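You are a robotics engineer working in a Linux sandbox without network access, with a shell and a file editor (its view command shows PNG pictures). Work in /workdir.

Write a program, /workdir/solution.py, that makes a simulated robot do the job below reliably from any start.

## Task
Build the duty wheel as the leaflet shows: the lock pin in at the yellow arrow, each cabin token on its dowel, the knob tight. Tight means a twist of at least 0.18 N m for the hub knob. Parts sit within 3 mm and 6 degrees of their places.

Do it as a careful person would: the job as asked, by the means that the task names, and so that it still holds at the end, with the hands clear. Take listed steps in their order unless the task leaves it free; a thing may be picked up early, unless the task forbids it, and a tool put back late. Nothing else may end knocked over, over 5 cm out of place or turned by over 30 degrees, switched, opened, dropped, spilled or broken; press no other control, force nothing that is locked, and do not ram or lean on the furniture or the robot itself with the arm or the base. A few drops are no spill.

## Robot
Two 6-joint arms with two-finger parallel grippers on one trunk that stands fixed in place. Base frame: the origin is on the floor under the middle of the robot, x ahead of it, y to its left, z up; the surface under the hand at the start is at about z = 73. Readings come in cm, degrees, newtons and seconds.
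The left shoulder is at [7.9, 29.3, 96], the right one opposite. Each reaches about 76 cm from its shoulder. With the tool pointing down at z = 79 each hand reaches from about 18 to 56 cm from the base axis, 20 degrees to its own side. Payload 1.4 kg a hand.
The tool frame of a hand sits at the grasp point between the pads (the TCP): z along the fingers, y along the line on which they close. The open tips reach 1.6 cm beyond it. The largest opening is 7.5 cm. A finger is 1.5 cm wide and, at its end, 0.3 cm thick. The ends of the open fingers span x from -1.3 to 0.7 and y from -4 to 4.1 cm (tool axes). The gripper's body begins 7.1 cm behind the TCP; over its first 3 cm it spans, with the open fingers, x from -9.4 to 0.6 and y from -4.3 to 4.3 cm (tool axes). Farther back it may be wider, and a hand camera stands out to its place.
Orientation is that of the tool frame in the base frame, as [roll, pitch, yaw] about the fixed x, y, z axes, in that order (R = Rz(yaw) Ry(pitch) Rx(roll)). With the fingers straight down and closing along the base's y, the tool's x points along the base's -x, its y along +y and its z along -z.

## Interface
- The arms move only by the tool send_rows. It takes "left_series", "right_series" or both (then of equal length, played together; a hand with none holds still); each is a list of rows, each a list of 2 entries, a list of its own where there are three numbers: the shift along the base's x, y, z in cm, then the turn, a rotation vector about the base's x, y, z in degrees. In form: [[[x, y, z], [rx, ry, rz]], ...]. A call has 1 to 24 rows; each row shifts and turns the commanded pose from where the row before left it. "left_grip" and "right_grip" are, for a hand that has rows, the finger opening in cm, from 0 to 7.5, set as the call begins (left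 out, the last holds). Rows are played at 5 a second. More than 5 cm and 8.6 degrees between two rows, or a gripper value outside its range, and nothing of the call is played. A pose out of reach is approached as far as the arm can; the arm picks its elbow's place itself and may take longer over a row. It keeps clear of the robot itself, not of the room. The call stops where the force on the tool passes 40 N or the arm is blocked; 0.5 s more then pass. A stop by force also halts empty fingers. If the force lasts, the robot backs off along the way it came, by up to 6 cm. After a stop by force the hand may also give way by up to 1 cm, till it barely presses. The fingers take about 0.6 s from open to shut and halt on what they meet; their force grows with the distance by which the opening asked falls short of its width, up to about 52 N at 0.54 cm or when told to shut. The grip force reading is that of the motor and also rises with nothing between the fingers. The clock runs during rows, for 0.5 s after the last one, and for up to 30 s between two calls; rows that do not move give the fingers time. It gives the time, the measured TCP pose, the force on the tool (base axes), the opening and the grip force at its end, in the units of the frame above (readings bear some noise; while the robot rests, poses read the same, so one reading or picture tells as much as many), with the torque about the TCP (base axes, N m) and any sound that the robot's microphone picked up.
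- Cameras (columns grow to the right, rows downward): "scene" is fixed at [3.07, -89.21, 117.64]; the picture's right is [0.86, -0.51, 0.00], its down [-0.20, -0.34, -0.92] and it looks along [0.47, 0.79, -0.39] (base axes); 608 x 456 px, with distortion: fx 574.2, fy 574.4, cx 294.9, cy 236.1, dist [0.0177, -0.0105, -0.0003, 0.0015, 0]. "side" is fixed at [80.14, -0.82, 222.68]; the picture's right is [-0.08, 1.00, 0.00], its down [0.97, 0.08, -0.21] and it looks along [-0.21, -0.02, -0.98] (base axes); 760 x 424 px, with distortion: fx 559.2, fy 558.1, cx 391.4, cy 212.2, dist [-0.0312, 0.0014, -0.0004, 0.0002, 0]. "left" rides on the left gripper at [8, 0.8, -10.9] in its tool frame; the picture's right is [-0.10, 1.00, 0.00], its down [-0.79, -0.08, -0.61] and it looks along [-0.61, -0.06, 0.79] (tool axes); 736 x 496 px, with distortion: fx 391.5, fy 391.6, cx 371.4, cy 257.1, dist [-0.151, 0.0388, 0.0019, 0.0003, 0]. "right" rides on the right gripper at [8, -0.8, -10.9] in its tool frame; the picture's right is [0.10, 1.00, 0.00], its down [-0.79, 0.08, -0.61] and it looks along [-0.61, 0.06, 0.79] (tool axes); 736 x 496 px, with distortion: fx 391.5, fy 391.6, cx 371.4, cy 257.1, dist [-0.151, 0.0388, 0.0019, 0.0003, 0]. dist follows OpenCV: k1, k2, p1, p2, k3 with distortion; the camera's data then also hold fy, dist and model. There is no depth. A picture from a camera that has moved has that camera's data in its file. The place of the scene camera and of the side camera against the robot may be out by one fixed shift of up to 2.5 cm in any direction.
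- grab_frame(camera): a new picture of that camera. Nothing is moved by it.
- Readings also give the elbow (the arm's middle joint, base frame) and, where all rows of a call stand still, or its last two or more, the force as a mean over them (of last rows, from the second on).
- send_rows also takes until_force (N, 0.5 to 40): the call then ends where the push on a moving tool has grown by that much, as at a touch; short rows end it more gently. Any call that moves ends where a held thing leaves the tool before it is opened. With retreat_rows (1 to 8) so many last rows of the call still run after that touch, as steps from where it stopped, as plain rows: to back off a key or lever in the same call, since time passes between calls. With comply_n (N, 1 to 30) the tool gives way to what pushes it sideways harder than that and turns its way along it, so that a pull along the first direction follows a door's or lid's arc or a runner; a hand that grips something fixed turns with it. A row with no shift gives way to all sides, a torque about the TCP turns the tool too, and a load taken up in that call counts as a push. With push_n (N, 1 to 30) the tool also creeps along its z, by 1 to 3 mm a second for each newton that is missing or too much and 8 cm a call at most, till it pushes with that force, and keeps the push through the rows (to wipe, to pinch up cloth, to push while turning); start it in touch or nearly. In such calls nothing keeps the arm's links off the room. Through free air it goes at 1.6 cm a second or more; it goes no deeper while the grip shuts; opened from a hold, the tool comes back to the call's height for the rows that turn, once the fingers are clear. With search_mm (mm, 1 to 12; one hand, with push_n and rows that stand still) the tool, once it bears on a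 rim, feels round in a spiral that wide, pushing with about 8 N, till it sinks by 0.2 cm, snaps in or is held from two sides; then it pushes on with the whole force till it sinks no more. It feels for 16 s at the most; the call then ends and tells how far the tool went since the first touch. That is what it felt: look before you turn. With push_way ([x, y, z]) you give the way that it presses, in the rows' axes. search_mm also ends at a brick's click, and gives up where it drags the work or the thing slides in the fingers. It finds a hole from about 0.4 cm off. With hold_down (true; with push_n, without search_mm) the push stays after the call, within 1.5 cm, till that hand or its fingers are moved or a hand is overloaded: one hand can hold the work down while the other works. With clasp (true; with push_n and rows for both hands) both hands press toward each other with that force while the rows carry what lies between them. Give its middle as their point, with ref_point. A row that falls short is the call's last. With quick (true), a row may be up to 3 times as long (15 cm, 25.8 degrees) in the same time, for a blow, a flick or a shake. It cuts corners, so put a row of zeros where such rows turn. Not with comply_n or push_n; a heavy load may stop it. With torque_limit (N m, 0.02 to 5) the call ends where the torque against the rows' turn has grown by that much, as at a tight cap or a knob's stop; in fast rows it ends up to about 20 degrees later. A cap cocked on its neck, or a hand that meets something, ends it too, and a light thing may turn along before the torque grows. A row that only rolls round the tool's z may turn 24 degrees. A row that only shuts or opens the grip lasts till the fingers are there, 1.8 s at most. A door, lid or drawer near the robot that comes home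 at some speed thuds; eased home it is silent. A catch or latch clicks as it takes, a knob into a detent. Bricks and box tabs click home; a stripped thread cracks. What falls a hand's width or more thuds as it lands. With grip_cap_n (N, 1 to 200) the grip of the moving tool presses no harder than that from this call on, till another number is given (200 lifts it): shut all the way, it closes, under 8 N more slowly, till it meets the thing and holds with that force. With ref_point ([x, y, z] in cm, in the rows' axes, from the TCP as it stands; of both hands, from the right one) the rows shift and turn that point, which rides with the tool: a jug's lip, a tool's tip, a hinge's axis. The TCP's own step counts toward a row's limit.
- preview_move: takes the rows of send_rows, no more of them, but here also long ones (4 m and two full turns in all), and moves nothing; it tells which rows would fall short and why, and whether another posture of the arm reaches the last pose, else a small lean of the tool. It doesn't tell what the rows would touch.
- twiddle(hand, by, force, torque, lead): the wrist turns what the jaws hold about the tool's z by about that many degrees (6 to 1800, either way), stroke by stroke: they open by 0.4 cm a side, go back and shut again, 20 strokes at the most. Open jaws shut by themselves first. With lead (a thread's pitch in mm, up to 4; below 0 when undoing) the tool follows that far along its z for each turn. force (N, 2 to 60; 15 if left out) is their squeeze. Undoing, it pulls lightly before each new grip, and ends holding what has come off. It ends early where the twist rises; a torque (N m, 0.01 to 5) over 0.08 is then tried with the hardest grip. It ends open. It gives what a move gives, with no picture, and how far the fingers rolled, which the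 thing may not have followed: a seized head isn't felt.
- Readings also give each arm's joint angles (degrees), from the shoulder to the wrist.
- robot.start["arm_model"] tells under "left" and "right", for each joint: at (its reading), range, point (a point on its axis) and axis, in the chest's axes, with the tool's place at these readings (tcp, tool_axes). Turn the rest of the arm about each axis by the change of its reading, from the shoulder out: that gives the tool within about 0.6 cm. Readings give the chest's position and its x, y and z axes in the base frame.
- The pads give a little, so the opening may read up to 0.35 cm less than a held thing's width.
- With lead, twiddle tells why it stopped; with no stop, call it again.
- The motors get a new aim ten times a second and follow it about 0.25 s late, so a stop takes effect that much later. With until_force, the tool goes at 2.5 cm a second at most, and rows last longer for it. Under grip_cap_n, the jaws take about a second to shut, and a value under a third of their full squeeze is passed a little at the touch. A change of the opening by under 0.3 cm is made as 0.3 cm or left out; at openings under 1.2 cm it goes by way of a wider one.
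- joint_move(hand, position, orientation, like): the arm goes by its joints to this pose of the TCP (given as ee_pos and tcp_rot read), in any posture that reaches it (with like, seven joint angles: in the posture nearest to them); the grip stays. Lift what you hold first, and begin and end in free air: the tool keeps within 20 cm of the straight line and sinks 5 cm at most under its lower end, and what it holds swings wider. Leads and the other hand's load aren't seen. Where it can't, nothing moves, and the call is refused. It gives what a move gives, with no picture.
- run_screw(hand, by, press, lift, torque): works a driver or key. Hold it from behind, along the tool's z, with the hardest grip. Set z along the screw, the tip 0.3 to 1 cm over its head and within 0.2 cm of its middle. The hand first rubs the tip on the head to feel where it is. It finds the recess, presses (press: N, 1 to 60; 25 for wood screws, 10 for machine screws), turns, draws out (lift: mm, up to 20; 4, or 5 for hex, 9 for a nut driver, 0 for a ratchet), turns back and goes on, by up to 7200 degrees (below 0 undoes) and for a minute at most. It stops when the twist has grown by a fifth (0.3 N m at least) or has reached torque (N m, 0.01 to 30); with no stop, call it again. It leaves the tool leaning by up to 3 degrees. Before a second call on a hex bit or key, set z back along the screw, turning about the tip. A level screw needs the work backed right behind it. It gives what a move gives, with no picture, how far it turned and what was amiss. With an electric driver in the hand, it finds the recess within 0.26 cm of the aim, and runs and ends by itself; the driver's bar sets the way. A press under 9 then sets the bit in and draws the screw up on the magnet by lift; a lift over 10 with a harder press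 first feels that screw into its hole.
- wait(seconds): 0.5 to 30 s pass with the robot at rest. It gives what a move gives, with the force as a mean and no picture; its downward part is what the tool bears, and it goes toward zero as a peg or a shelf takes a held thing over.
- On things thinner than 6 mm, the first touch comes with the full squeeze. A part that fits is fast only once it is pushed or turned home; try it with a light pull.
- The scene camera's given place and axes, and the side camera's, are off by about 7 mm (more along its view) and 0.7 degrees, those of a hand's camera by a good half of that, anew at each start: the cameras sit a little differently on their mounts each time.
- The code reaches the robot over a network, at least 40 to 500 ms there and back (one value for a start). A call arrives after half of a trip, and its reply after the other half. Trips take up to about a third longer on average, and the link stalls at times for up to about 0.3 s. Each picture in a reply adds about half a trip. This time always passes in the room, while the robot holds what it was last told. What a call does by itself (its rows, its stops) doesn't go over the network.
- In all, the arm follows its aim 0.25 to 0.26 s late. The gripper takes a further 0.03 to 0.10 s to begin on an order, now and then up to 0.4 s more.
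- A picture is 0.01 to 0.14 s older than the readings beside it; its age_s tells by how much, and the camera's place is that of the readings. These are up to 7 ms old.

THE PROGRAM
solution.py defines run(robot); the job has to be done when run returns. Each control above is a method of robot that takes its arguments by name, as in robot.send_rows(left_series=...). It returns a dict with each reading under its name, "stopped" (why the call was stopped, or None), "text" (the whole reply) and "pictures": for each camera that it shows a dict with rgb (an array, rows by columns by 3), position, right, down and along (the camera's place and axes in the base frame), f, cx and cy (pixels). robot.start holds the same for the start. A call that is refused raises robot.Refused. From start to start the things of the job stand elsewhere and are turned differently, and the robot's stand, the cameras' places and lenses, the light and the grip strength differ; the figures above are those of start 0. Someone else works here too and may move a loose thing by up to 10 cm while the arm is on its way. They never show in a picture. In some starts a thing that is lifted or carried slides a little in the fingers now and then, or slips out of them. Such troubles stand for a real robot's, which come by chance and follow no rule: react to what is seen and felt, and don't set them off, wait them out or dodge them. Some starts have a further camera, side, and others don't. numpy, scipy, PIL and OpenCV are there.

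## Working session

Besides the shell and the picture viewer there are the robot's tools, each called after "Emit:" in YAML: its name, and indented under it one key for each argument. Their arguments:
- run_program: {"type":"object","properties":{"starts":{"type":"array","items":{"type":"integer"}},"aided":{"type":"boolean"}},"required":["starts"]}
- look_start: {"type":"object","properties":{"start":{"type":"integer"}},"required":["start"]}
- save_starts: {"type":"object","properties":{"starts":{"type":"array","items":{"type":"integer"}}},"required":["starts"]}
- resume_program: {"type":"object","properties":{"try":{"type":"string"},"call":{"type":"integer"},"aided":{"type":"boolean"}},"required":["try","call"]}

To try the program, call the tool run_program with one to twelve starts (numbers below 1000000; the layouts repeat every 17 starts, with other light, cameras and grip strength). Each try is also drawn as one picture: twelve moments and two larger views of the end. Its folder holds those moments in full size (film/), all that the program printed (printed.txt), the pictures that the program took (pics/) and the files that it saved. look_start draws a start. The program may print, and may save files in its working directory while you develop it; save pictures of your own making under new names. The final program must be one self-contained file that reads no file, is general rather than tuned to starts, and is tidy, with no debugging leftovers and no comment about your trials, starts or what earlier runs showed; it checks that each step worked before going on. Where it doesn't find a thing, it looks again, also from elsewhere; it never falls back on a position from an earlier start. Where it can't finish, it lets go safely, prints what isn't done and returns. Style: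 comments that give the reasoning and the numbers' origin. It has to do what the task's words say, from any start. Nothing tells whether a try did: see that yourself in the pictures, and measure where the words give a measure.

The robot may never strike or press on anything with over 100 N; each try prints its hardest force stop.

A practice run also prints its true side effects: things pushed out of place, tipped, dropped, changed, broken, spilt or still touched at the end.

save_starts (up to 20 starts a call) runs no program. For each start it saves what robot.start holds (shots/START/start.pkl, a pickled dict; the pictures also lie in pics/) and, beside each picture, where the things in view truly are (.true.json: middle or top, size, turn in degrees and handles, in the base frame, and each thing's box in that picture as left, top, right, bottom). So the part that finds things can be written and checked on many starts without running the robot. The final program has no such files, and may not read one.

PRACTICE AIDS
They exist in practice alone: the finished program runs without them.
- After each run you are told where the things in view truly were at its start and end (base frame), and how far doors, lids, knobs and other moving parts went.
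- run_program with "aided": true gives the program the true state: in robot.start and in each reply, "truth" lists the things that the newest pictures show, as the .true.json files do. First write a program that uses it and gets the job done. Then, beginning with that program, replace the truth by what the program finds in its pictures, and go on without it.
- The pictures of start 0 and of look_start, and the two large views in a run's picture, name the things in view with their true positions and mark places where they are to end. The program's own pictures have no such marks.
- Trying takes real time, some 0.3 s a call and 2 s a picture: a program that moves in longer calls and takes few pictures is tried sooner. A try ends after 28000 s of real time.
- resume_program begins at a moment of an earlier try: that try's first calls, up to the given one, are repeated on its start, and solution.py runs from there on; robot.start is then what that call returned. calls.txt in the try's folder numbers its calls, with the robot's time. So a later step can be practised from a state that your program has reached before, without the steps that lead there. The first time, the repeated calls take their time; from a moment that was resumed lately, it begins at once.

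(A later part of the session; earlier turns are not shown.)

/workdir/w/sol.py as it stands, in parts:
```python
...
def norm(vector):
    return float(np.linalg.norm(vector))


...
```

Emit:
run_program:
  starts: [138,139,140,141,142,1007,1008,1009,1010,1011,1012,1013]

```text
start 138: the program ran to its end; ended at 1109 s after 433 calls; force stops 0; side effects: none; picture: runs/052_start138/film.png
truly, at the start (base frame, cm): duty board middle [52.5, -6.0, 76.2], turned -90.0 degrees; spacer ring middle [57.6, 21.3, 73.4], turned 173.0 degrees; brass collar middle [64.7, 15.9, 73.4], turned 176.0 degrees; dowel disc middle [42.9, -39.9, 74.2], turned -119.0 degrees; lock pin middle [62.4, -23.4, 75.7], turned -3.0 degrees; blue cabin token middle [27.0, 21.1, 73.7], turned 122.0 degrees; yellow cabin token middle [48.7, 17.1, 73.7], turned -90.0 degrees; red cabin token middle [24.7, 31.1, 73.7], turned -136.0 degrees; green cabin token middle [30.1, 11.8, 73.7], turned -118.0 degrees; purple cabin token middle [51.7, 37.3, 73.7], turned -148.0 degrees; orange cabin token middle [39.4, 30.6, 73.7], turned 54.0 degrees; hub knob middle [61.9, 37.4, 74.1], turned -34.0 degrees; pin holder middle [62.5, -28.0, 74.6], turned -90.0 degrees
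truly, at the end (base frame, cm): duty board middle [52.4, -6.1, 76.2], turned -90.0 degrees; spacer ring middle [52.4, -6.1, 74.8], turned 145.0 degrees; brass collar middle [52.5, -6.1, 78.1], turned 151.0 degrees; dowel disc middle [52.4, -6.1, 76.5], turned -89.0 degrees; lock pin middle [61.0, -6.1, 76.2], turned 16.0 degrees; blue cabin token middle [58.2, -9.4, 76.8], turned 75.0 degrees; yellow cabin token middle [52.5, -12.7, 76.8], turned -116.0 degrees; red cabin token middle [46.8, -9.5, 76.8], turned 163.0 degrees; green cabin token middle [46.6, -2.9, 76.8], turned -145.0 degrees; purple cabin token middle [52.3, 0.5, 76.8], turned 169.0 degrees; orange cabin token middle [58.1, -2.7, 76.8], turned 21.0 degrees; hub knob middle [52.4, -6.1, 79.6], turned -104.0 degrees
The knob was tightened to a reading of 0.47 N m.
The duty wheel is built.

start 139: the program ran to its end; ended at 990 s after 442 calls; force stops 0; side effects: none; picture: runs/052_start139/film.png
truly, at the start (base frame, cm): duty board middle [52.8, 3.7, 76.2], turned -91.0 degrees; spacer ring middle [27.9, 15.7, 73.4], turned -156.0 degrees; brass collar middle [56.3, 33.6, 73.4], turned 130.0 degrees; dowel disc middle [41.3, -30.3, 74.2], turned -17.0 degrees; lock pin middle [68.7, -14.4, 75.7], turned 37.0 degrees; blue cabin token middle [33.4, 37.2, 73.7], turned -115.0 degrees; yellow cabin token middle [49.0, 24.8, 73.7], turned -86.0 degrees; red cabin token middle [36.3, 49.5, 73.7], turned 162.0 degrees; green cabin token middle [30.3, 27.1, 73.7], turned -175.0 degrees; purple cabin token middle [50.7, 44.5, 73.7], turned 28.0 degrees; orange cabin token middle [46.5, 36.1, 73.7], turned -128.0 degrees; hub knob middle [58.2, 45.0, 74.1], turned 120.0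 degrees; pin holder middle [62.5, -18.0, 74.6], turned -90.0 degrees
truly, at the end (base frame, cm): duty board middle [52.6, 3.9, 76.2], turned -91.0 degrees; spacer ring middle [52.7, 3.9, 74.8], turned -128.0 degrees; brass collar middle [52.7, 3.9, 78.1], turned 96.0 degrees; dowel disc middle [52.7, 3.9, 76.5], turned -91.0 degrees; lock pin middle [61.2, 3.7, 76.2], turned 55.0 degrees; blue cabin token middle [58.4, 0.5, 76.8], turned -152.0 degrees; yellow cabin token middle [52.6, -2.7, 76.8], turned -114.0 degrees; red cabin token middle [46.9, 0.7, 76.8], turned 90.0 degrees; green cabin token middle [47.0, 7.3, 76.8], turned 156.0 degrees; purple cabin token middle [52.8, 10.5, 76.8], turned -15.0 degrees; orange cabin token middle [58.4, 7.2, 76.8], turned -163.0 degrees; hub knob middle [52.6, 3.9, 79.6], turned 49.0 degrees
The knob was tightened to a reading of 0.50 N m.
The duty wheel is built.

start 140: the program ran to its end; ended at 902 s after 449 calls; force stops 0; side effects: none; picture: runs/052_start140/film.png
truly, at the start (base frame, cm): duty board middle [52.5, -11.0, 76.2], turned -90.0 degrees; spacer ring middle [62.3, 9.9, 73.4], turned 177.0 degrees; brass collar middle [41.1, 20.0, 73.4], turned -9.0 degrees; dowel disc middle [35.2, -45.3, 74.2], turned 116.0 degrees; lock pin middle [68.7, -30.3, 75.7], turned -55.0 degrees; blue cabin token middle [24.9, 11.3, 73.7], turned 95.0 degrees; yellow cabin token middle [48.6, 9.6, 73.7], turned 76.0 degrees; red cabin token middle [41.5, 33.3, 73.7], turned -17.0 degrees; green cabin token middle [32.9, 4.5, 73.7], turned 46.0 degrees; purple cabin token middle [62.1, 27.6, 73.7], turned 92.0 degrees; orange cabin token middle [55.5, 9.4, 73.7], turned -101.0 degrees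; hub knob middle [57.0, 20.6, 74.1], turned 128.0 degrees; pin holder middle [62.5, -33.0, 74.6], turned -90.0 degrees
truly, at the end (base frame, cm): duty board middle [52.5, -10.9, 76.2], turned -90.0 degrees; spacer ring middle [52.5, -10.9, 74.8], turned 160.0 degrees; brass collar middle [52.4, -10.9, 78.1], turned -43.0 degrees; dowel disc middle [52.4, -10.9, 76.5], turned -91.0 degrees; lock pin middle [61.0, -11.0, 76.2], turned -36.0 degrees; blue cabin token middle [58.1, -14.3, 76.8], turned 40.0 degrees; yellow cabin token middle [52.4, -17.5, 76.8], turned 47.0 degrees; red cabin token middle [46.7, -14.2, 76.8], turned -71.0 degrees; green cabin token middle [46.7, -7.6, 76.8], turned 17.0 degrees; purple cabin token middle [52.5, -4.3, 76.8], turned 58.0 degrees; orange cabin token middle [58.2, -7.7, 76.8], turned -132.0 degrees; hub knob middle [52.5, -10.9, 79.6], turned 75.0 degrees
Trouble: the right arm was stopped: stopped in row 7 (right hand): the held thing left the tool; the commanded pose is now the measured one.
The knob was tightened to a reading of 0.46 N m.
The duty wheel is built.

start 141: the program ran to its end; ended at 929 s after 431 calls; force stops 0; side effects: none; picture: runs/052_start141/film.png
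truly, at the start (base frame, cm): duty board middle [52.0, 7.5, 76.2], turned -90.0 degrees; spacer ring middle [72.3, 36.2, 73.4], turned -161.0 degrees; brass collar middle [55.7, 36.0, 73.4], turned -111.0 degrees; dowel disc middle [44.5, -27.0, 74.2], turned 68.0 degrees; lock pin middle [68.3, -14.2, 75.7], turned -19.0 degrees; blue cabin token middle [42.4, 42.9, 73.7], turned 50.0 degrees; yellow cabin token middle [50.9, 27.7, 73.7], turned -89.0 degrees; red cabin token middle [25.5, 44.8, 73.7], turned -17.0 degrees; green cabin token middle [32.1, 32.7, 73.7], turned 80.0 degrees; purple cabin token middle [55.8, 45.5, 73.7], turned 172.0 degrees; orange cabin token middle [39.4, 33.4, 73.7], turned -73.0 degrees; hub knob middle [63.1, 51.5, 74.1], turned -172.0 degrees; pin holder middle [62.5, -18.0, 74.6], turned -90.0 degrees
truly, at the end (base frame, cm): duty board middle [51.7, 7.7, 76.2], turned -90.0 degrees; spacer ring middle [51.7, 7.6, 74.8], turned 173.0 degrees; brass collar middle [51.7, 7.7, 78.1], turned -145.0 degrees; dowel disc middle [51.7, 7.7, 76.5], turned -90.0 degrees; lock pin middle [60.3, 7.6, 76.2], turned 2.0 degrees; blue cabin token middle [57.4, 4.4, 76.8], turned 29.0 degrees; yellow cabin token middle [51.7, 1.1, 76.8], turned -120.0 degrees; red cabin token middle [46.0, 4.4, 76.8], turned -123.0 degrees; green cabin token middle [46.0, 11.0, 76.8], turned 48.0 degrees; purple cabin token middle [51.8, 14.3, 76.8], turned 135.0 degrees; orange cabin token middle [57.4, 11.0, 76.8], turned -100.0 degrees; hub knob middle [51.7, 7.7, 79.6], turned 129.0 degrees
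The knob was tightened to a reading of 0.42 N m.
The duty wheel is built.

start 142: the program ran to its end; ended at 1008 s after 428 calls; force stops 0; side effects: none; picture: runs/052_start142/film.png
truly, at the start (base frame, cm): duty board middle [45.9, -4.9, 76.2], turned -3.0 degrees; spacer ring middle [40.3, 17.3, 73.4], turned -38.0 degrees; brass collar middle [66.6, 11.1, 73.4], turned -92.0 degrees; dowel disc middle [38.2, -39.1, 74.2], turned -50.0 degrees; lock pin middle [65.2, -16.8, 75.7], turned 39.0 degrees; blue cabin token middle [24.9, 17.4, 73.7], turned 168.0 degrees; yellow cabin token middle [49.6, 17.0, 73.7], turned 3.0 degrees; red cabin token middle [29.4, 29.0, 73.7], turned -71.0 degrees; green cabin token middle [32.6, 17.4, 73.7], turned 105.0 degrees; purple cabin token middle [50.2, 32.0, 73.7], turned 31.0 degrees; orange cabin token middle [56.9, 20.5, 73.7], turned -93.0 degrees; hub knob middle [57.9, 35.2, 74.1], turned -97.0 degrees; pin holder middle [62.5, -28.0, 74.6], turned -90.0 degrees
truly, at the end (base frame, cm): duty board middle [45.0, -4.3, 76.2], turned -4.0 degrees; spacer ring middle [45.1, -4.2, 74.8], turned -61.0 degrees; brass collar middle [45.0, -4.2, 78.1], turned -116.0 degrees; dowel disc middle [45.0, -4.2, 76.5], turned -4.0 degrees; lock pin middle [45.6, 4.4, 76.2], turned 66.0 degrees; blue cabin token middle [48.8, 1.3, 76.8], turned -152.0 degrees; yellow cabin token middle [51.6, -4.7, 76.8], turned -20.0 degrees; red cabin token middle [47.9, -10.2, 76.8], turned -118.0 degrees; green cabin token middle [41.3, -9.7, 76.8], turned 71.0 degrees; purple cabin token middle [38.4, -3.7, 76.8], turned -19.0 degrees; orange cabin token middle [42.2, 1.8, 76.8], turned -82.0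 degrees; hub knob middle [45.0, -4.3, 79.6], turned -171.0 degrees
Trouble: the collar has been moved.
The knob was tightened to a reading of 0.49 N m.
The duty wheel is built.

start 1007: the program ran to its end; ended at 930 s after 433 calls; force stops 0; side effects: none; picture: runs/052_start1007/film.png
truly, at the start (base frame, cm): duty board middle [52.5, -11.0, 76.2], turned -90.0 degrees; spacer ring middle [62.3, 9.9, 73.4], turned 177.0 degrees; brass collar middle [41.1, 20.0, 73.4], turned -9.0 degrees; dowel disc middle [35.2, -45.3, 74.2], turned 116.0 degrees; lock pin middle [68.7, -30.3, 75.7], turned -55.0 degrees; blue cabin token middle [24.9, 11.3, 73.7], turned 95.0 degrees; yellow cabin token middle [48.6, 9.6, 73.7], turned 76.0 degrees; red cabin token middle [41.5, 33.3, 73.7], turned -17.0 degrees; green cabin token middle [32.9, 4.5, 73.7], turned 46.0 degrees; purple cabin token middle [62.1, 27.6, 73.7], turned 92.0 degrees; orange cabin token middle [55.5, 9.4, 73.7], turned -101.0 degrees; hub knob middle [57.0, 20.6, 74.1], turned 128.0 degrees; pin holder middle [62.5, -33.0, 74.6], turned -90.0 degrees
truly, at the end (base frame, cm): duty board middle [52.5, -10.9, 76.2], turned -90.0 degrees; spacer ring middle [52.5, -10.9, 74.8], turned 162.0 degrees; brass collar middle [52.5, -10.9, 78.1], turned -43.0 degrees; dowel disc middle [52.5, -10.9, 76.5], turned -90.0 degrees; lock pin middle [61.0, -10.9, 76.2], turned -36.0 degrees; blue cabin token middle [58.2, -14.1, 76.8], turned 41.0 degrees; yellow cabin token middle [52.5, -17.4, 76.8], turned 48.0 degrees; red cabin token middle [46.8, -14.2, 76.8], turned -70.0 degrees; green cabin token middle [46.7, -7.6, 76.8], turned 21.0 degrees; purple cabin token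 middle [52.5, -4.2, 76.8], turned 59.0 degrees; orange cabin token middle [58.2, -7.5, 76.8], turned -131.0 degrees; hub knob middle [52.5, -10.9, 79.6], turned 81.0 degrees
The knob was tightened to a reading of 0.44 N m.
The duty wheel is built.

start 1008: the program ran to its end; ended at 950 s after 456 calls; force stops 0; side effects: none; picture: runs/052_start1008/film.png
truly, at the start (base frame, cm): duty board middle [52.0, 7.5, 76.2], turned -90.0 degrees; spacer ring middle [72.3, 36.2, 73.4], turned -161.0 degrees; brass collar middle [55.7, 36.0, 73.4], turned -111.0 degrees; dowel disc middle [44.5, -27.0, 74.2], turned 68.0 degrees; lock pin middle [68.3, -14.2, 75.7], turned -19.0 degrees; blue cabin token middle [42.4, 42.9, 73.7], turned 50.0 degrees; yellow cabin token middle [50.9, 27.7, 73.7], turned -89.0 degrees; red cabin token middle [25.5, 44.8, 73.7], turned -17.0 degrees; green cabin token middle [32.1, 32.7, 73.7], turned 80.0 degrees; purple cabin token middle [55.8, 45.5, 73.7], turned 172.0 degrees; orange cabin token middle [39.4, 33.4, 73.7], turned -73.0 degrees; hub knob middle [63.1, 51.5, 74.1], turned -172.0 degrees; pin holder middle [62.5, -18.0, 74.6], turned -90.0 degrees
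truly, at the end (base frame, cm): duty board middle [51.7, 7.6, 76.2], turned -90.0 degrees; spacer ring middle [51.7, 7.7, 74.8], turned 165.0 degrees; brass collar middle [51.7, 7.6, 78.1], turned -145.0 degrees; dowel disc middle [51.7, 7.6, 76.5], turned -89.0 degrees; lock pin middle [60.3, 7.7, 76.2], turned -3.0 degrees; blue cabin token middle [57.4, 4.4, 76.8], turned 21.0 degrees; yellow cabin token middle [51.8, 1.1, 76.8], turned -119.0 degrees; red cabin token middle [46.0, 4.2, 76.8], turned -123.0 degrees; green cabin token middle [45.9, 10.9, 76.8], turned 48.0 degrees; purple cabin token middle [51.6, 14.2, 76.8], turned 135.0 degrees; orange cabin token middle [57.3, 10.9, 76.8], turned -100.0 degrees; hub knob middle [51.7, 7.6, 79.6], turned 126.0 degrees
The knob was tightened to a reading of 0.43 N m.
The duty wheel is built.

start 1009: the program ran to its end; ended at 883 s after 420 calls; force stops 0; side effects: none; picture: runs/052_start1009/film.png
truly, at the start (base frame, cm): duty board middle [45.9, -4.9, 76.2], turned -3.0 degrees; spacer ring middle [40.3, 17.3, 73.4], turned -38.0 degrees; brass collar middle [66.6, 11.1, 73.4], turned -92.0 degrees; dowel disc middle [38.2, -39.1, 74.2], turned -50.0 degrees; lock pin middle [65.2, -16.8, 75.7], turned 39.0 degrees; blue cabin token middle [24.9, 17.4, 73.7], turned 168.0 degrees; yellow cabin token middle [49.6, 17.0, 73.7], turned 3.0 degrees; red cabin token middle [29.4, 29.0, 73.7], turned -71.0 degrees; green cabin token middle [32.6, 17.4, 73.7], turned 105.0 degrees; purple cabin token middle [50.2, 32.0, 73.7], turned 31.0 degrees; orange cabin token middle [56.9, 20.5, 73.7], turned -93.0 degrees; hub knob middle [57.9, 35.2, 74.1], turned -97.0 degrees
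truly, at the end (base frame, cm): duty board middle [45.8, -4.9, 76.2], turned -3.0 degrees; brass collar middle [45.8, -4.9, 78.1], turned -116.0 degrees; dowel disc middle [45.8, -4.9, 76.5], turned -3.0 degrees; lock pin middle [46.4, 3.6, 76.2], turned 68.0 degrees; blue cabin token middle [49.4, 0.6, 76.8], turned -151.0 degrees; yellow cabin token middle [52.5, -5.3, 76.8], turned -18.0 degrees; red cabin token middle [48.8, -10.8, 76.8], turned -116.0 degrees; green cabin token middle [42.2, -10.5, 76.8], turned 73.0 degrees; purple cabin token middle [39.2, -4.5, 76.8], turned -19.0 degrees; orange cabin token middle [42.8, 1.0, 76.8], turned -81.0 degrees; hub knob middle [45.8, -4.9, 79.6], turned -166.0 degrees
The knob was tightened to a reading of 0.42 N m.
The duty wheel is built.

start 1010: the program ran to its end; ended at 857 s after 404 calls; force stops 0; side effects: none; picture: runs/052_start1010/film.png
truly, at the start (base frame, cm): duty board middle [47.7, 5.2, 76.2], turned -1.0 degrees; spacer ring middle [61.4, 30.1, 73.4], turned 75.0 degrees; brass collar middle [40.0, 27.4, 73.4], turned 3.0 degrees; dowel disc middle [27.6, -29.8, 74.2], turned 31.0 degrees; lock pin middle [56.9, -17.4, 75.7], turned 80.0 degrees; blue cabin token middle [39.1, 38.2, 73.7], turned -91.0 degrees; yellow cabin token middle [47.3, 26.2, 73.7], turned -97.0 degrees; red cabin token middle [37.9, 46.9, 73.7], turned 121.0 degrees; green cabin token middle [26.4, 23.6, 73.7], turned -66.0 degrees; purple cabin token middle [49.1, 49.1, 73.7], turned -73.0 degrees; orange cabin token middle [51.1, 37.4, 73.7], turned -102.0 degrees; hub knob middle [56.5, 45.4, 74.1], turned 49.0 degrees; pin holder middle [62.5, -18.0, 74.6], turned -90.0 degrees
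truly, at the end (base frame, cm): duty board middle [47.6, 5.3, 76.2], turned -1.0 degrees; spacer ring middle [47.7, 5.2, 74.8], turned 44.0 degrees; brass collar middle [47.6, 5.3, 78.1], turned -25.0 degrees; dowel disc middle [47.6, 5.3, 76.5], turned -2.0 degrees; lock pin middle [47.8, 13.8, 76.2], turned 116.0 degrees; blue cabin token middle [51.1, 10.9, 76.8], turned -131.0 degrees; yellow cabin token middle [54.2, 5.1, 76.8], turned -121.0 degrees; red cabin token middle [50.7, -0.5, 76.8], turned 55.0 degrees; green cabin token middle [44.2, -0.3, 76.8], turned -40.0 degrees; purple cabin token middle [41.1, 5.4, 76.8], turned -136.0 degrees; orange cabin token middle [44.5, 11.1, 76.8], turned -90.0 degrees; hub knob middle [47.6, 5.3, 79.6], turned -14.0 degrees
The knob was tightened to a reading of 0.39 N m.
The duty wheel is built.

start 1011: the program ran to its end; ended at 1037 s after 476 calls; force stops 0; side effects: none; picture: runs/052_start1011/film.png
truly, at the start (base frame, cm): duty board middle [50.6, -2.5, 76.2], turned -91.0 degrees; spacer ring middle [55.6, 21.0, 73.4], turned 154.0 degrees; brass collar middle [69.1, 25.1, 73.4], turned 99.0 degrees; dowel disc middle [43.7, -38.1, 74.2], turned 153.0 degrees; lock pin middle [71.2, -25.6, 75.7], turned -64.0 degrees; blue cabin token middle [22.8, 28.7, 73.7], turned -33.0 degrees; yellow cabin token middle [47.2, 19.7, 73.7], turned -165.0 degrees; red cabin token middle [29.2, 36.0, 73.7], turned 94.0 degrees; green cabin token middle [26.1, 18.5, 73.7], turned -152.0 degrees; purple cabin token middle [40.4, 42.2, 73.7], turned 169.0 degrees; orange cabin token middle [48.1, 31.0, 73.7], turned 156.0 degrees; hub knob middle [59.4, 33.4, 74.1], turned -12.0 degrees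; pin holder middle [62.5, -23.0, 74.6], turned -90.0 degrees
truly, at the end (base frame, cm): duty board middle [50.6, -2.4, 76.2], turned -91.0 degrees; spacer ring middle [50.6, -2.4, 74.8], turned 128.0 degrees; brass collar middle [50.6, -2.4, 78.1], turned 67.0 degrees; dowel disc middle [50.6, -2.4, 76.5], turned -91.0 degrees; lock pin middle [59.2, -2.6, 76.2], turned -39.0 degrees; blue cabin token middle [56.2, -5.8, 76.8], turned -111.0 degrees; yellow cabin token middle [50.5, -9.0, 76.8], turned 167.0 degrees; red cabin token middle [44.8, -5.6, 76.8], turned 5.0 degrees; green cabin token middle [45.0, 1.0, 76.8], turned -129.0 degrees; purple cabin token middle [50.7, 4.2, 76.8], turned 116.0 degrees; orange cabin token middle [56.4, 0.8, 76.8], turned 122.0 degrees; hub knob middle [50.6, -2.4, 79.6], turned -74.0 degrees
The knob was tightened to a reading of 0.42 N m.
The duty wheel is built.

start 1012: the program ran to its end; ended at 1130 s after 493 calls; force stops 0; side effects: none; picture: runs/052_start1012/film.png
truly, at the start (base frame, cm): duty board middle [52.4, -1.6, 76.2], turned -88.0 degrees; spacer ring middle [56.2, 26.1, 73.4], turned 134.0 degrees; brass collar middle [66.7, 19.3, 73.4], turned -75.0 degrees; dowel disc middle [35.8, -35.4, 74.2], turned 102.0 degrees; lock pin middle [59.5, -26.4, 76.3], turned -15.0 degrees; blue cabin token middle [31.2, 24.0, 73.7], turned -81.0 degrees; yellow cabin token middle [46.2, 21.7, 73.7], turned 117.0 degrees; red cabin token middle [20.9, 38.7, 73.7], turned -81.0 degrees; green cabin token middle [24.1, 4.8, 73.7], turned -141.0 degrees; purple cabin token middle [56.1, 40.2, 73.7], turned -147.0 degrees; orange cabin token middle [43.2, 30.1, 73.7], turned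 -40.0 degrees; hub knob middle [64.7, 26.8, 74.1], turned -92.0 degrees; pin holder middle [55.7, -25.1, 74.6], turned -69.0 degrees
truly, at the end (base frame, cm): duty board middle [52.2, -1.6, 76.2], turned -88.0 degrees; spacer ring middle [52.3, -1.5, 74.8], turned 98.0 degrees; brass collar middle [52.2, -1.6, 78.1], turned -142.0 degrees; dowel disc middle [52.2, -1.6, 76.5], turned -87.0 degrees; lock pin middle [60.8, -1.2, 76.2], turned 10.0 degrees; blue cabin token middle [58.1, -4.6, 76.8], turned -120.0 degrees; yellow cabin token middle [52.6, -8.2, 76.8], turned 88.0 degrees; red cabin token middle [46.7, -5.1, 76.8], turned 164.0 degrees; green cabin token middle [46.4, 1.5, 76.8], turned -104.0 degrees; purple cabin token middle [51.9, 5.0, 76.8], turned 172.0 degrees; orange cabin token middle [57.8, 2.0, 76.8], turned -69.0 degrees; hub knob middle [52.2, -1.6, 79.6], turned -142.0 degrees; pin holder middle [55.6, -25.2, 74.6], turned -70.0 degrees
Trouble: the spacer is not where it was.
Trouble: the left arm was stopped: stopped in row 7 (left hand): the held thing left the tool; the commanded pose is now the measured one.
The knob was tightened to a reading of 0.47 N m.
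The duty wheel is built.

start 1013: the program ran to its end; ended at 973 s after 453 calls; force stops 0; side effects: none; picture: runs/052_start1013/film.png
truly, at the start (base frame, cm): duty board middle [52.5, 4.0, 76.2], turned -90.0 degrees; spacer ring middle [30.2, 30.3, 73.4], turned -33.0 degrees; brass collar middle [46.8, 40.6, 73.4], turned -109.0 degrees; dowel disc middle [40.8, -26.8, 74.2], turned 34.0 degrees; lock pin middle [60.2, -29.6, 75.7], turned -173.0 degrees; blue cabin token middle [40.3, 32.9, 73.7], turned -80.0 degrees; yellow cabin token middle [52.6, 26.2, 73.7], turned -80.0 degrees; red cabin token middle [30.1, 44.1, 73.7], turned 57.0 degrees; green cabin token middle [27.4, 18.4, 73.7], turned -179.0 degrees; purple cabin token middle [52.9, 43.0, 73.7], turned -168.0 degrees; orange cabin token middle [55.5, 34.1, 73.7], turned 152.0 degrees; hub knob middle [65.3, 38.9, 74.1], turned -153.0 degrees; pin holder middle [62.5, -18.0, 74.6], turned -90.0 degrees
truly, at the end (base frame, cm): duty board middle [52.4, 4.2, 76.2], turned -90.0 degrees; spacer ring middle [52.4, 4.2, 74.8], turned -106.0 degrees; brass collar middle [52.4, 4.2, 78.1], turned -155.0 degrees; dowel disc middle [52.4, 4.2, 76.5], turned -91.0 degrees; lock pin middle [61.0, 4.2, 76.2], turned -139.0 degrees; blue cabin token middle [58.1, 0.8, 76.8], turned -95.0 degrees; yellow cabin token middle [52.2, -2.4, 76.8], turned -111.0 degrees; red cabin token middle [46.6, 1.0, 76.8], turned -20.0 degrees; green cabin token middle [46.7, 7.6, 76.8], turned 167.0 degrees; purple cabin token middle [52.5, 10.8, 76.8], turned 151.0 degrees; orange cabin token middle [58.2, 7.4, 76.8], turned 122.0 degrees; hub knob middle [52.4, 4.2, 79.6],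 turned 154.0 degrees
The knob was tightened to a reading of 0.40 N m.
The duty wheel is built.
```

```bash
cd /workdir; cp solution.py w/tidy_052.py; ls runs/052_start142 runs/052_start142/film; for s in 126 127 128 129 130 131 132 133 134 135 136 137; do echo "== $s $(grep screw runs/051_start$s/trace.txt | cut -d' ' -f3-)"; grep "stroke" runs/051_start$s/trace.txt | sed 's/.* T //' | tail -4 | tr '\n' ' '; echo; grep TWIST runs/051_start$s/trace.txt | sed 's/.*TWIST //; s/lag \[ *[-0-9. ]* \([-0-9.]*\) *\]/lag \1/' | tr '\n' ';'; echo; done
```

```text
runs/052_start142:
calls.txt
film
film.png
pics
printed.txt
solution.py

runs/052_start142/film:
00_0s.png
01_36s.png
02_71s.png
03_115s.png
04_176s.png
05_252s.png
06_315s.png
07_441s.png
08_546s.png
09_755s.png
10_885s.png
11_1008s.png
== 126 screw left 8 -130.91 69.09
[0.01, 0.01, 0.12] 9.50 [-0.08, -0.12, 0.07] 6.10 [0.04, 0.03, 0.03] 9.80 [-0.04, -0.01, 0.23] 7.90 
[0.12, -0.02, 0.08] lag 0.13 32.70;[0.11, -0.07, 0.1] lag -0.16 33.60;[0.21, -0.09, 0.06] lag 0.13 32.60;[0.33, -0.18, 0.3] lag 1.31 32.80;[0.25, -0.13, 0.39] lag 2.25 33.30;
== 127 screw right 20 -47.22 102.78
[-0.04, 0.12, 0.09] 5.50 [0.11, -0.07, 0.06] 5.90 [-0.01, 0.06, 0.06] 10.00 [0.01, 0.03, 0.13] 7.60 
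[-0.17, -0.13, 0.07] lag 0.67 34.00;[-0.28, -0.05, 0.09] lag  33.60;[-0.24, -0.02, 0.08] lag 0.74 33.00;[-0.22, -0.1, 0.09] lag 0.84 31.60;[-0.25, -0.1, 0.06] lag  32.00;[-0.18, -0.02, 0.05] lag 0.65 31.30;[-0.05, 0.03, 0.35] lag 2.17 33.10;[0.01, 0.04, 0.31] lag 1.45 31.30;[0.14, 0.11, 0.45] lag  30.80;
== 128 screw right 30 -37.93 102.07
[-0.07, 0.1, 0.04] 9.80 [-0.06, 0.14, 0.04] 10.30 [0.11, -0.12, 0.06] 10.50 [-0.03, 0.06, 0.26] 9.40 
[-0.18, -0.16, 0.07] lag 0.69 29.90;[-0.15, -0.12, 0.1] lag 0.46 29.50;[-0.17, -0.08, 0.06] lag 0.61 30.00;[-0.02, 0.05, 0.38] lag 1.48 29.70;[-0.01, 0.03, 0.42] lag 2.19 30.10;
== 129 screw left 20 -100.03 39.97
[0.04, 0.12, 0.09] 8.60 [0.07, 0.01, 0.07] 7.20 [0.05, -0.03, 0.05] 9.10 [0.02, 0.01, 0.17] 5.60 
[-0.28, 0.07, 0.07] lag 0.93 32.20;[-0.21, 0.18, 0.1] lag  32.10;[-0.3, 0.16, 0.05] lag 0.73 31.80;[-0.04, 0.03, 0.45] lag  32.20;
== 130 screw right 40 -35.25 84.75
[-0.08, 0.02, 0.02] 7.20 [-0.03, 0.07, 0.08] 6.50 [-0.04, 0.08, 0.06] 5.70 [-0.01, 0.04, 0.11] 8.20 
[-0.09, -0.08, 0.08] lag 0.45 33.40;[-0.04, 0.02, 0.07] lag  33.10;[-0.11, 0.05, 0.06] lag 0.73 33.10;[-0.12, 0.06, 0.19] lag  33.00;[0.04, 0.04, 0.28] lag 1.28 33.80;[0.04, 0.06, 0.31] lag 1.65 34.20;[0.02, 0.0, 0.45] lag 2.19 33.60;
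== 131 screw right 20 -35.47 104.53
[-0.01, 0.03, 0.05] 6.00 [-0.07, 0.01, 0.06] 7.80 [-0.03, 0.0, 0.09] 6.60 [0.03, -0.03, 0.16] 6.60 
[0.09, 0.17, 0.09] lag 0.25 32.20;[0.15, 0.13, 0.06] lag 0.35 31.90;[0.14, 0.14, 0.08] lag  31.70;[-0.08, -0.1, 0.29] lag 2.17 32.20;[-0.09, -0.07, 0.48] lag 2.78 31.60;
== 132 screw right 20 -51.79 108.21
[0.05, 0.04, 0.09] 7.20 [0.12, -0.05, 0.09] 5.70 [0.05, 0.09, 0.08] 7.00 [0.04, 0.01, 0.22] 9.30 
[0.02, -0.02, 0.11] lag 0.61 33.50;[-0.07, 0.03, 0.05] lag 0.44 33.20;[-0.18, -0.11, 0.05] lag 0.61 33.40;[-0.21, -0.04, 0.4] lag 2.82 34.10;
== 133 screw right 25 -43.43 96.57
[-0.06, 0.08, 0.07] 8.30 [-0.01, 0.08, 0.06] 6.10 [0.03, 0.0, 0.05] 5.90 [0.02, 0.08, 0.16] 9.70 
[-0.08, -0.12, 0.06] lag 0.58 32.30;[-0.11, -0.06, 0.08] lag 0.68 32.00;[-0.03, 0.07, 0.08] lag 0.19 32.30;[-0.2, -0.03, 0.27] lag 1.65 32.80;[-0.17, 0.04, 0.3] lag  32.20;[-0.02, 0.09, 0.51] lag 2.53 32.90;
== 134 screw right 8 -77.20 122.80
[-0.02, 0.01, 0.09] 5.70 [-0.05, 0.16, 0.04] 9.90 [0.03, 0.02, 0.09] 5.60 [0.03, -0.02, 0.19] 8.40 
[0.15, 0.22, 0.1] lag 0.36 29.40;[0.25, 0.22, 0.16] lag 0.67 29.90;[0.13, 0.15, 0.16] lag 0.77 29.60;[0.11, 0.09, 0.35] lag 1.95 32.00;[-0.02, 0.01, 0.4] lag 2.53 31.80;
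== 135 screw right 0 -75.82 124.18
[0.01, -0.1, 0.04] 5.50 [0.1, -0.17, 0.06] 9.70 [-0.01, -0.11, 0.04] 6.60 [0.06, -0.13, 0.11] 10.60 
[0.18, 0.09, 0.15] lag 1.09 33.60;[0.06, 0.19, 0.19] lag 1.29 32.90;[0.13, 0.19, 0.25] lag 1.68 33.70;[0.22, 0.15, 0.3] lag 2.08 33.10;[0.22, 0.13, 0.42] lag  33.50;
== 136 screw right 35 -37.55 82.45
[-0.07, 0.04, 0.08] 7.30 [-0.11, 0.06, 0.07] 10.10 [-0.09, 0.07, 0.09] 9.00 [-0.03, 0.0, 0.11] 7.50 
[-0.06, -0.09, 0.07] lag 0.67 32.50;[-0.03, -0.07, 0.05] lag 0.73 33.00;[-0.17, 0.06, 0.07] lag 0.93 32.70;[0.09, 0.14, 0.4] lag 1.95 32.30;
== 137 screw left 30 -100.80 39.20
[0.09, 0.14, 0.07] 8.50 [0.07, 0.12, 0.08] 10.20 [0.05, 0.09, 0.07] 10.10 [0.05, 0.02, 0.12] 6.20 
[-0.23, 0.01, 0.09] lag 0.91 32.70;[-0.23, 0.08, 0.07] lag 1.05 31.80;[-0.13, 0.16, 0.08] lag 0.58 31.90;[-0.16, 0.04, 0.06] lag 1.19 33.20;[-0.13, 0.11, 0.06] lag 1.06 33.00;[0.03, 0.07, 0.05] lag 0.61 33.30;[0.12, 0.0, 0.44] lag 1.96 32.90;
```

View /workdir/runs/052_start1012/film.png

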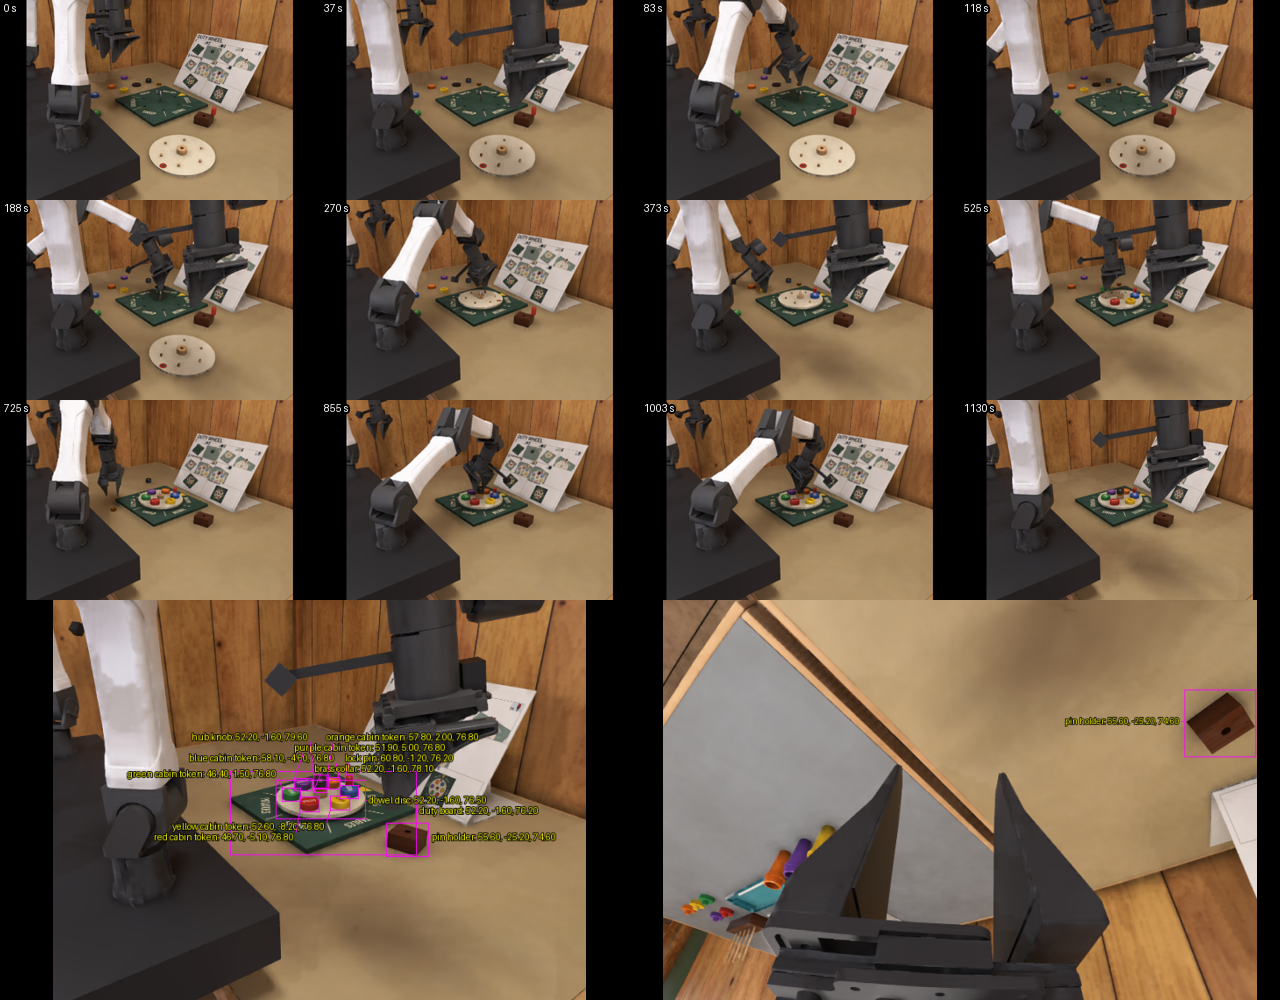

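```bash
cd /workdir; cat > w/measure.py <<'E'
import numpy as np, sys
# per start: board x y yaw | disc x y yaw | pin | blue yellow red green purple orange | collar | knob   (x y each)
def report(rows):
    for line in rows.strip().split('\n'):
        s,*v=line.split(); v=np.array(v,float); b,yaw=v[:2],v[2]; d,dyaw=v[3:5],v[5]; p=v[6:].reshape(-1,2)
        R=lambda a:np.array([[np.cos(np.radians(a)),-np.sin(np.radians(a))],[np.sin(np.radians(a)),np.cos(np.radians(a))]])
        seats=[b+R(yaw)@[0,8.6]]+[d+R(dyaw-30-60*k)@[0,6.6] for k in range(6)]+[b,b]
        e=np.linalg.norm(p-seats,axis=1)*10
        print(s,'disc %.1f mm %+.0f deg'%(np.linalg.norm(d-b)*10,dyaw-yaw),'pin %.1f'%e[0],'worst token %.1f'%e[1:7].max(),'collar %.1f knob %.1f'%tuple(e[7:]))
report(sys.stdin.read())
E
python w/measure.py <<'E'
138 52.4 -6.1 -90 52.4 -6.1 -89 61.0 -6.1 58.2 -9.4 52.5 -12.7 46.8 -9.5 46.6 -2.9 52.3 0.5 58.1 -2.7 52.5 -6.1 52.4 -6.1
139 52.6 3.9 -91 52.7 3.9 -91 61.2 3.7 58.4 0.5 52.6 -2.7 46.9 0.7 47.0 7.3 52.8 10.5 58.4 7.2 52.7 3.9 52.6 3.9
140 52.5 -10.9 -90 52.4 -10.9 -91 61.0 -11.0 58.1 -14.3 52.4 -17.5 46.7 -14.2 46.7 -7.6 52.5 -4.3 58.2 -7.7 52.4 -10.9 52.5 -10.9
141 51.7 7.7 -90 51.7 7.7 -90 60.3 7.6 57.4 4.4 51.7 1.1 46.0 4.4 46.0 11.0 51.8 14.3 57.4 11.0 51.7 7.7 51.7 7.7
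142 45.0 -4.3 -4 45.0 -4.2 -4 45.6 4.4 48.8 1.3 51.6 -4.7 47.9 -10.2 41.3 -9.7 38.4 -3.7 42.2 1.8 45.0 -4.2 45.0 -4.3
1007 52.5 -10.9 -90 52.5 -10.9 -90 61.0 -10.9 58.2 -14.1 52.5 -17.4 46.8 -14.2 46.7 -7.6 52.5 -4.2 58.2 -7.5 52.5 -10.9 52.5 -10.9
1008 51.7 7.6 -90 51.7 7.6 -89 60.3 7.7 57.4 4.4 51.8 1.1 46.0 4.2 45.9 10.9 51.6 14.2 57.3 10.9 51.7 7.6 51.7 7.6
1009 45.8 -4.9 -3 45.8 -4.9 -3 46.4 3.6 49.4 0.6 52.5 -5.3 48.8 -10.8 42.2 -10.5 39.2 -4.5 42.8 1.0 45.8 -4.9 45.8 -4.9
1010 47.6 5.3 -1 47.6 5.3 -2 47.8 13.8 51.1 10.9 54.2 5.1 50.7 -0.5 44.2 -0.3 41.1 5.4 44.5 11.1 47.6 5.3 47.6 5.3
1011 50.6 -2.4 -91 50.6 -2.4 -91 59.2 -2.6 56.2 -5.8 50.5 -9.0 44.8 -5.6 45.0 1.0 50.7 4.2 56.4 0.8 50.6 -2.4 50.6 -2.4
1012 52.2 -1.6 -88 52.2 -1.6 -87 60.8 -1.2 58.1 -4.6 52.6 -8.2 46.7 -5.1 46.4 1.5 51.9 5.0 57.8 2.0 52.2 -1.6 52.2 -1.6
1013 52.4 4.2 -90 52.4 4.2 -91 61.0 4.2 58.1 0.8 52.2 -2.4 46.6 1.0 46.7 7.6 52.5 10.8 58.2 7.4 52.4 4.2 52.4 4.2
E
python - <<'E'
import cv2,glob,numpy as np
ims=[]
for s in [138,139,140,141,142,1007,1008,1009,1010,1011,1012,1013]:
    fs=sorted(glob.glob(f'/workdir/runs/052_start{s}/pics/*.png')+glob.glob(f'/workdir/runs/052_start{s}/pics/*.jpg'))
    im=cv2.imread(fs[-1]); im=cv2.resize(im,(368,248),interpolation=cv2.INTER_AREA); cv2.putText(im,f'{s} {fs[-1].split("/")[-1]}',(3,240),0,.5,(255,255,255)); ims.append(im)
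cv2.imwrite('/workdir/w/a.png',np.vstack([np.hstack(ims[k:k+4]) for k in (0,4,8)]))
E
cat runs/052_start1012/printed.txt; grep -l "side" runs/052_start*/calls.txt | head -1; ls runs/052_start1012/pics | wc -l
```

```text
138 disc 0.0 mm +1 deg pin 0.0 worst token 1.0 collar 1.0 knob 0.0
139 disc 1.0 mm +0 deg pin 0.5 worst token 1.2 collar 1.0 knob 0.0
140 disc 1.0 mm -1 deg pin 1.4 worst token 1.2 collar 1.0 knob 0.0
141 disc 0.0 mm +0 deg pin 1.0 worst token 1.0 collar 0.0 knob 0.0
142 disc 1.0 mm +0 deg pin 1.2 worst token 1.2 collar 1.0 knob 0.0
1007 disc 0.0 mm +0 deg pin 1.0 worst token 1.0 collar 0.0 knob 0.0
1008 disc 0.0 mm +1 deg pin 1.0 worst token 1.1 collar 0.0 knob 0.0
1009 disc 0.0 mm +0 deg pin 1.7 worst token 1.2 collar 0.0 knob 0.0
1010 disc 0.0 mm -1 deg pin 1.1 worst token 1.6 collar 0.0 knob 0.0
1011 disc 0.0 mm +0 deg pin 0.5 worst token 0.6 collar 0.0 knob 0.0
1012 disc 0.0 mm +1 deg pin 1.0 worst token 1.3 collar 0.0 knob 0.0
1013 disc 0.0 mm -1 deg pin 0.0 worst token 0.8 collar 0.0 knob 0.0
Trouble: the spacer is not where it was.
Trouble: the left arm was stopped: stopped in row 7 (left hand): the held thing left the tool; the commanded pose is now the measured one.
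The knob was tightened to a reading of 0.47 N m.
The duty wheel is built.
334
```

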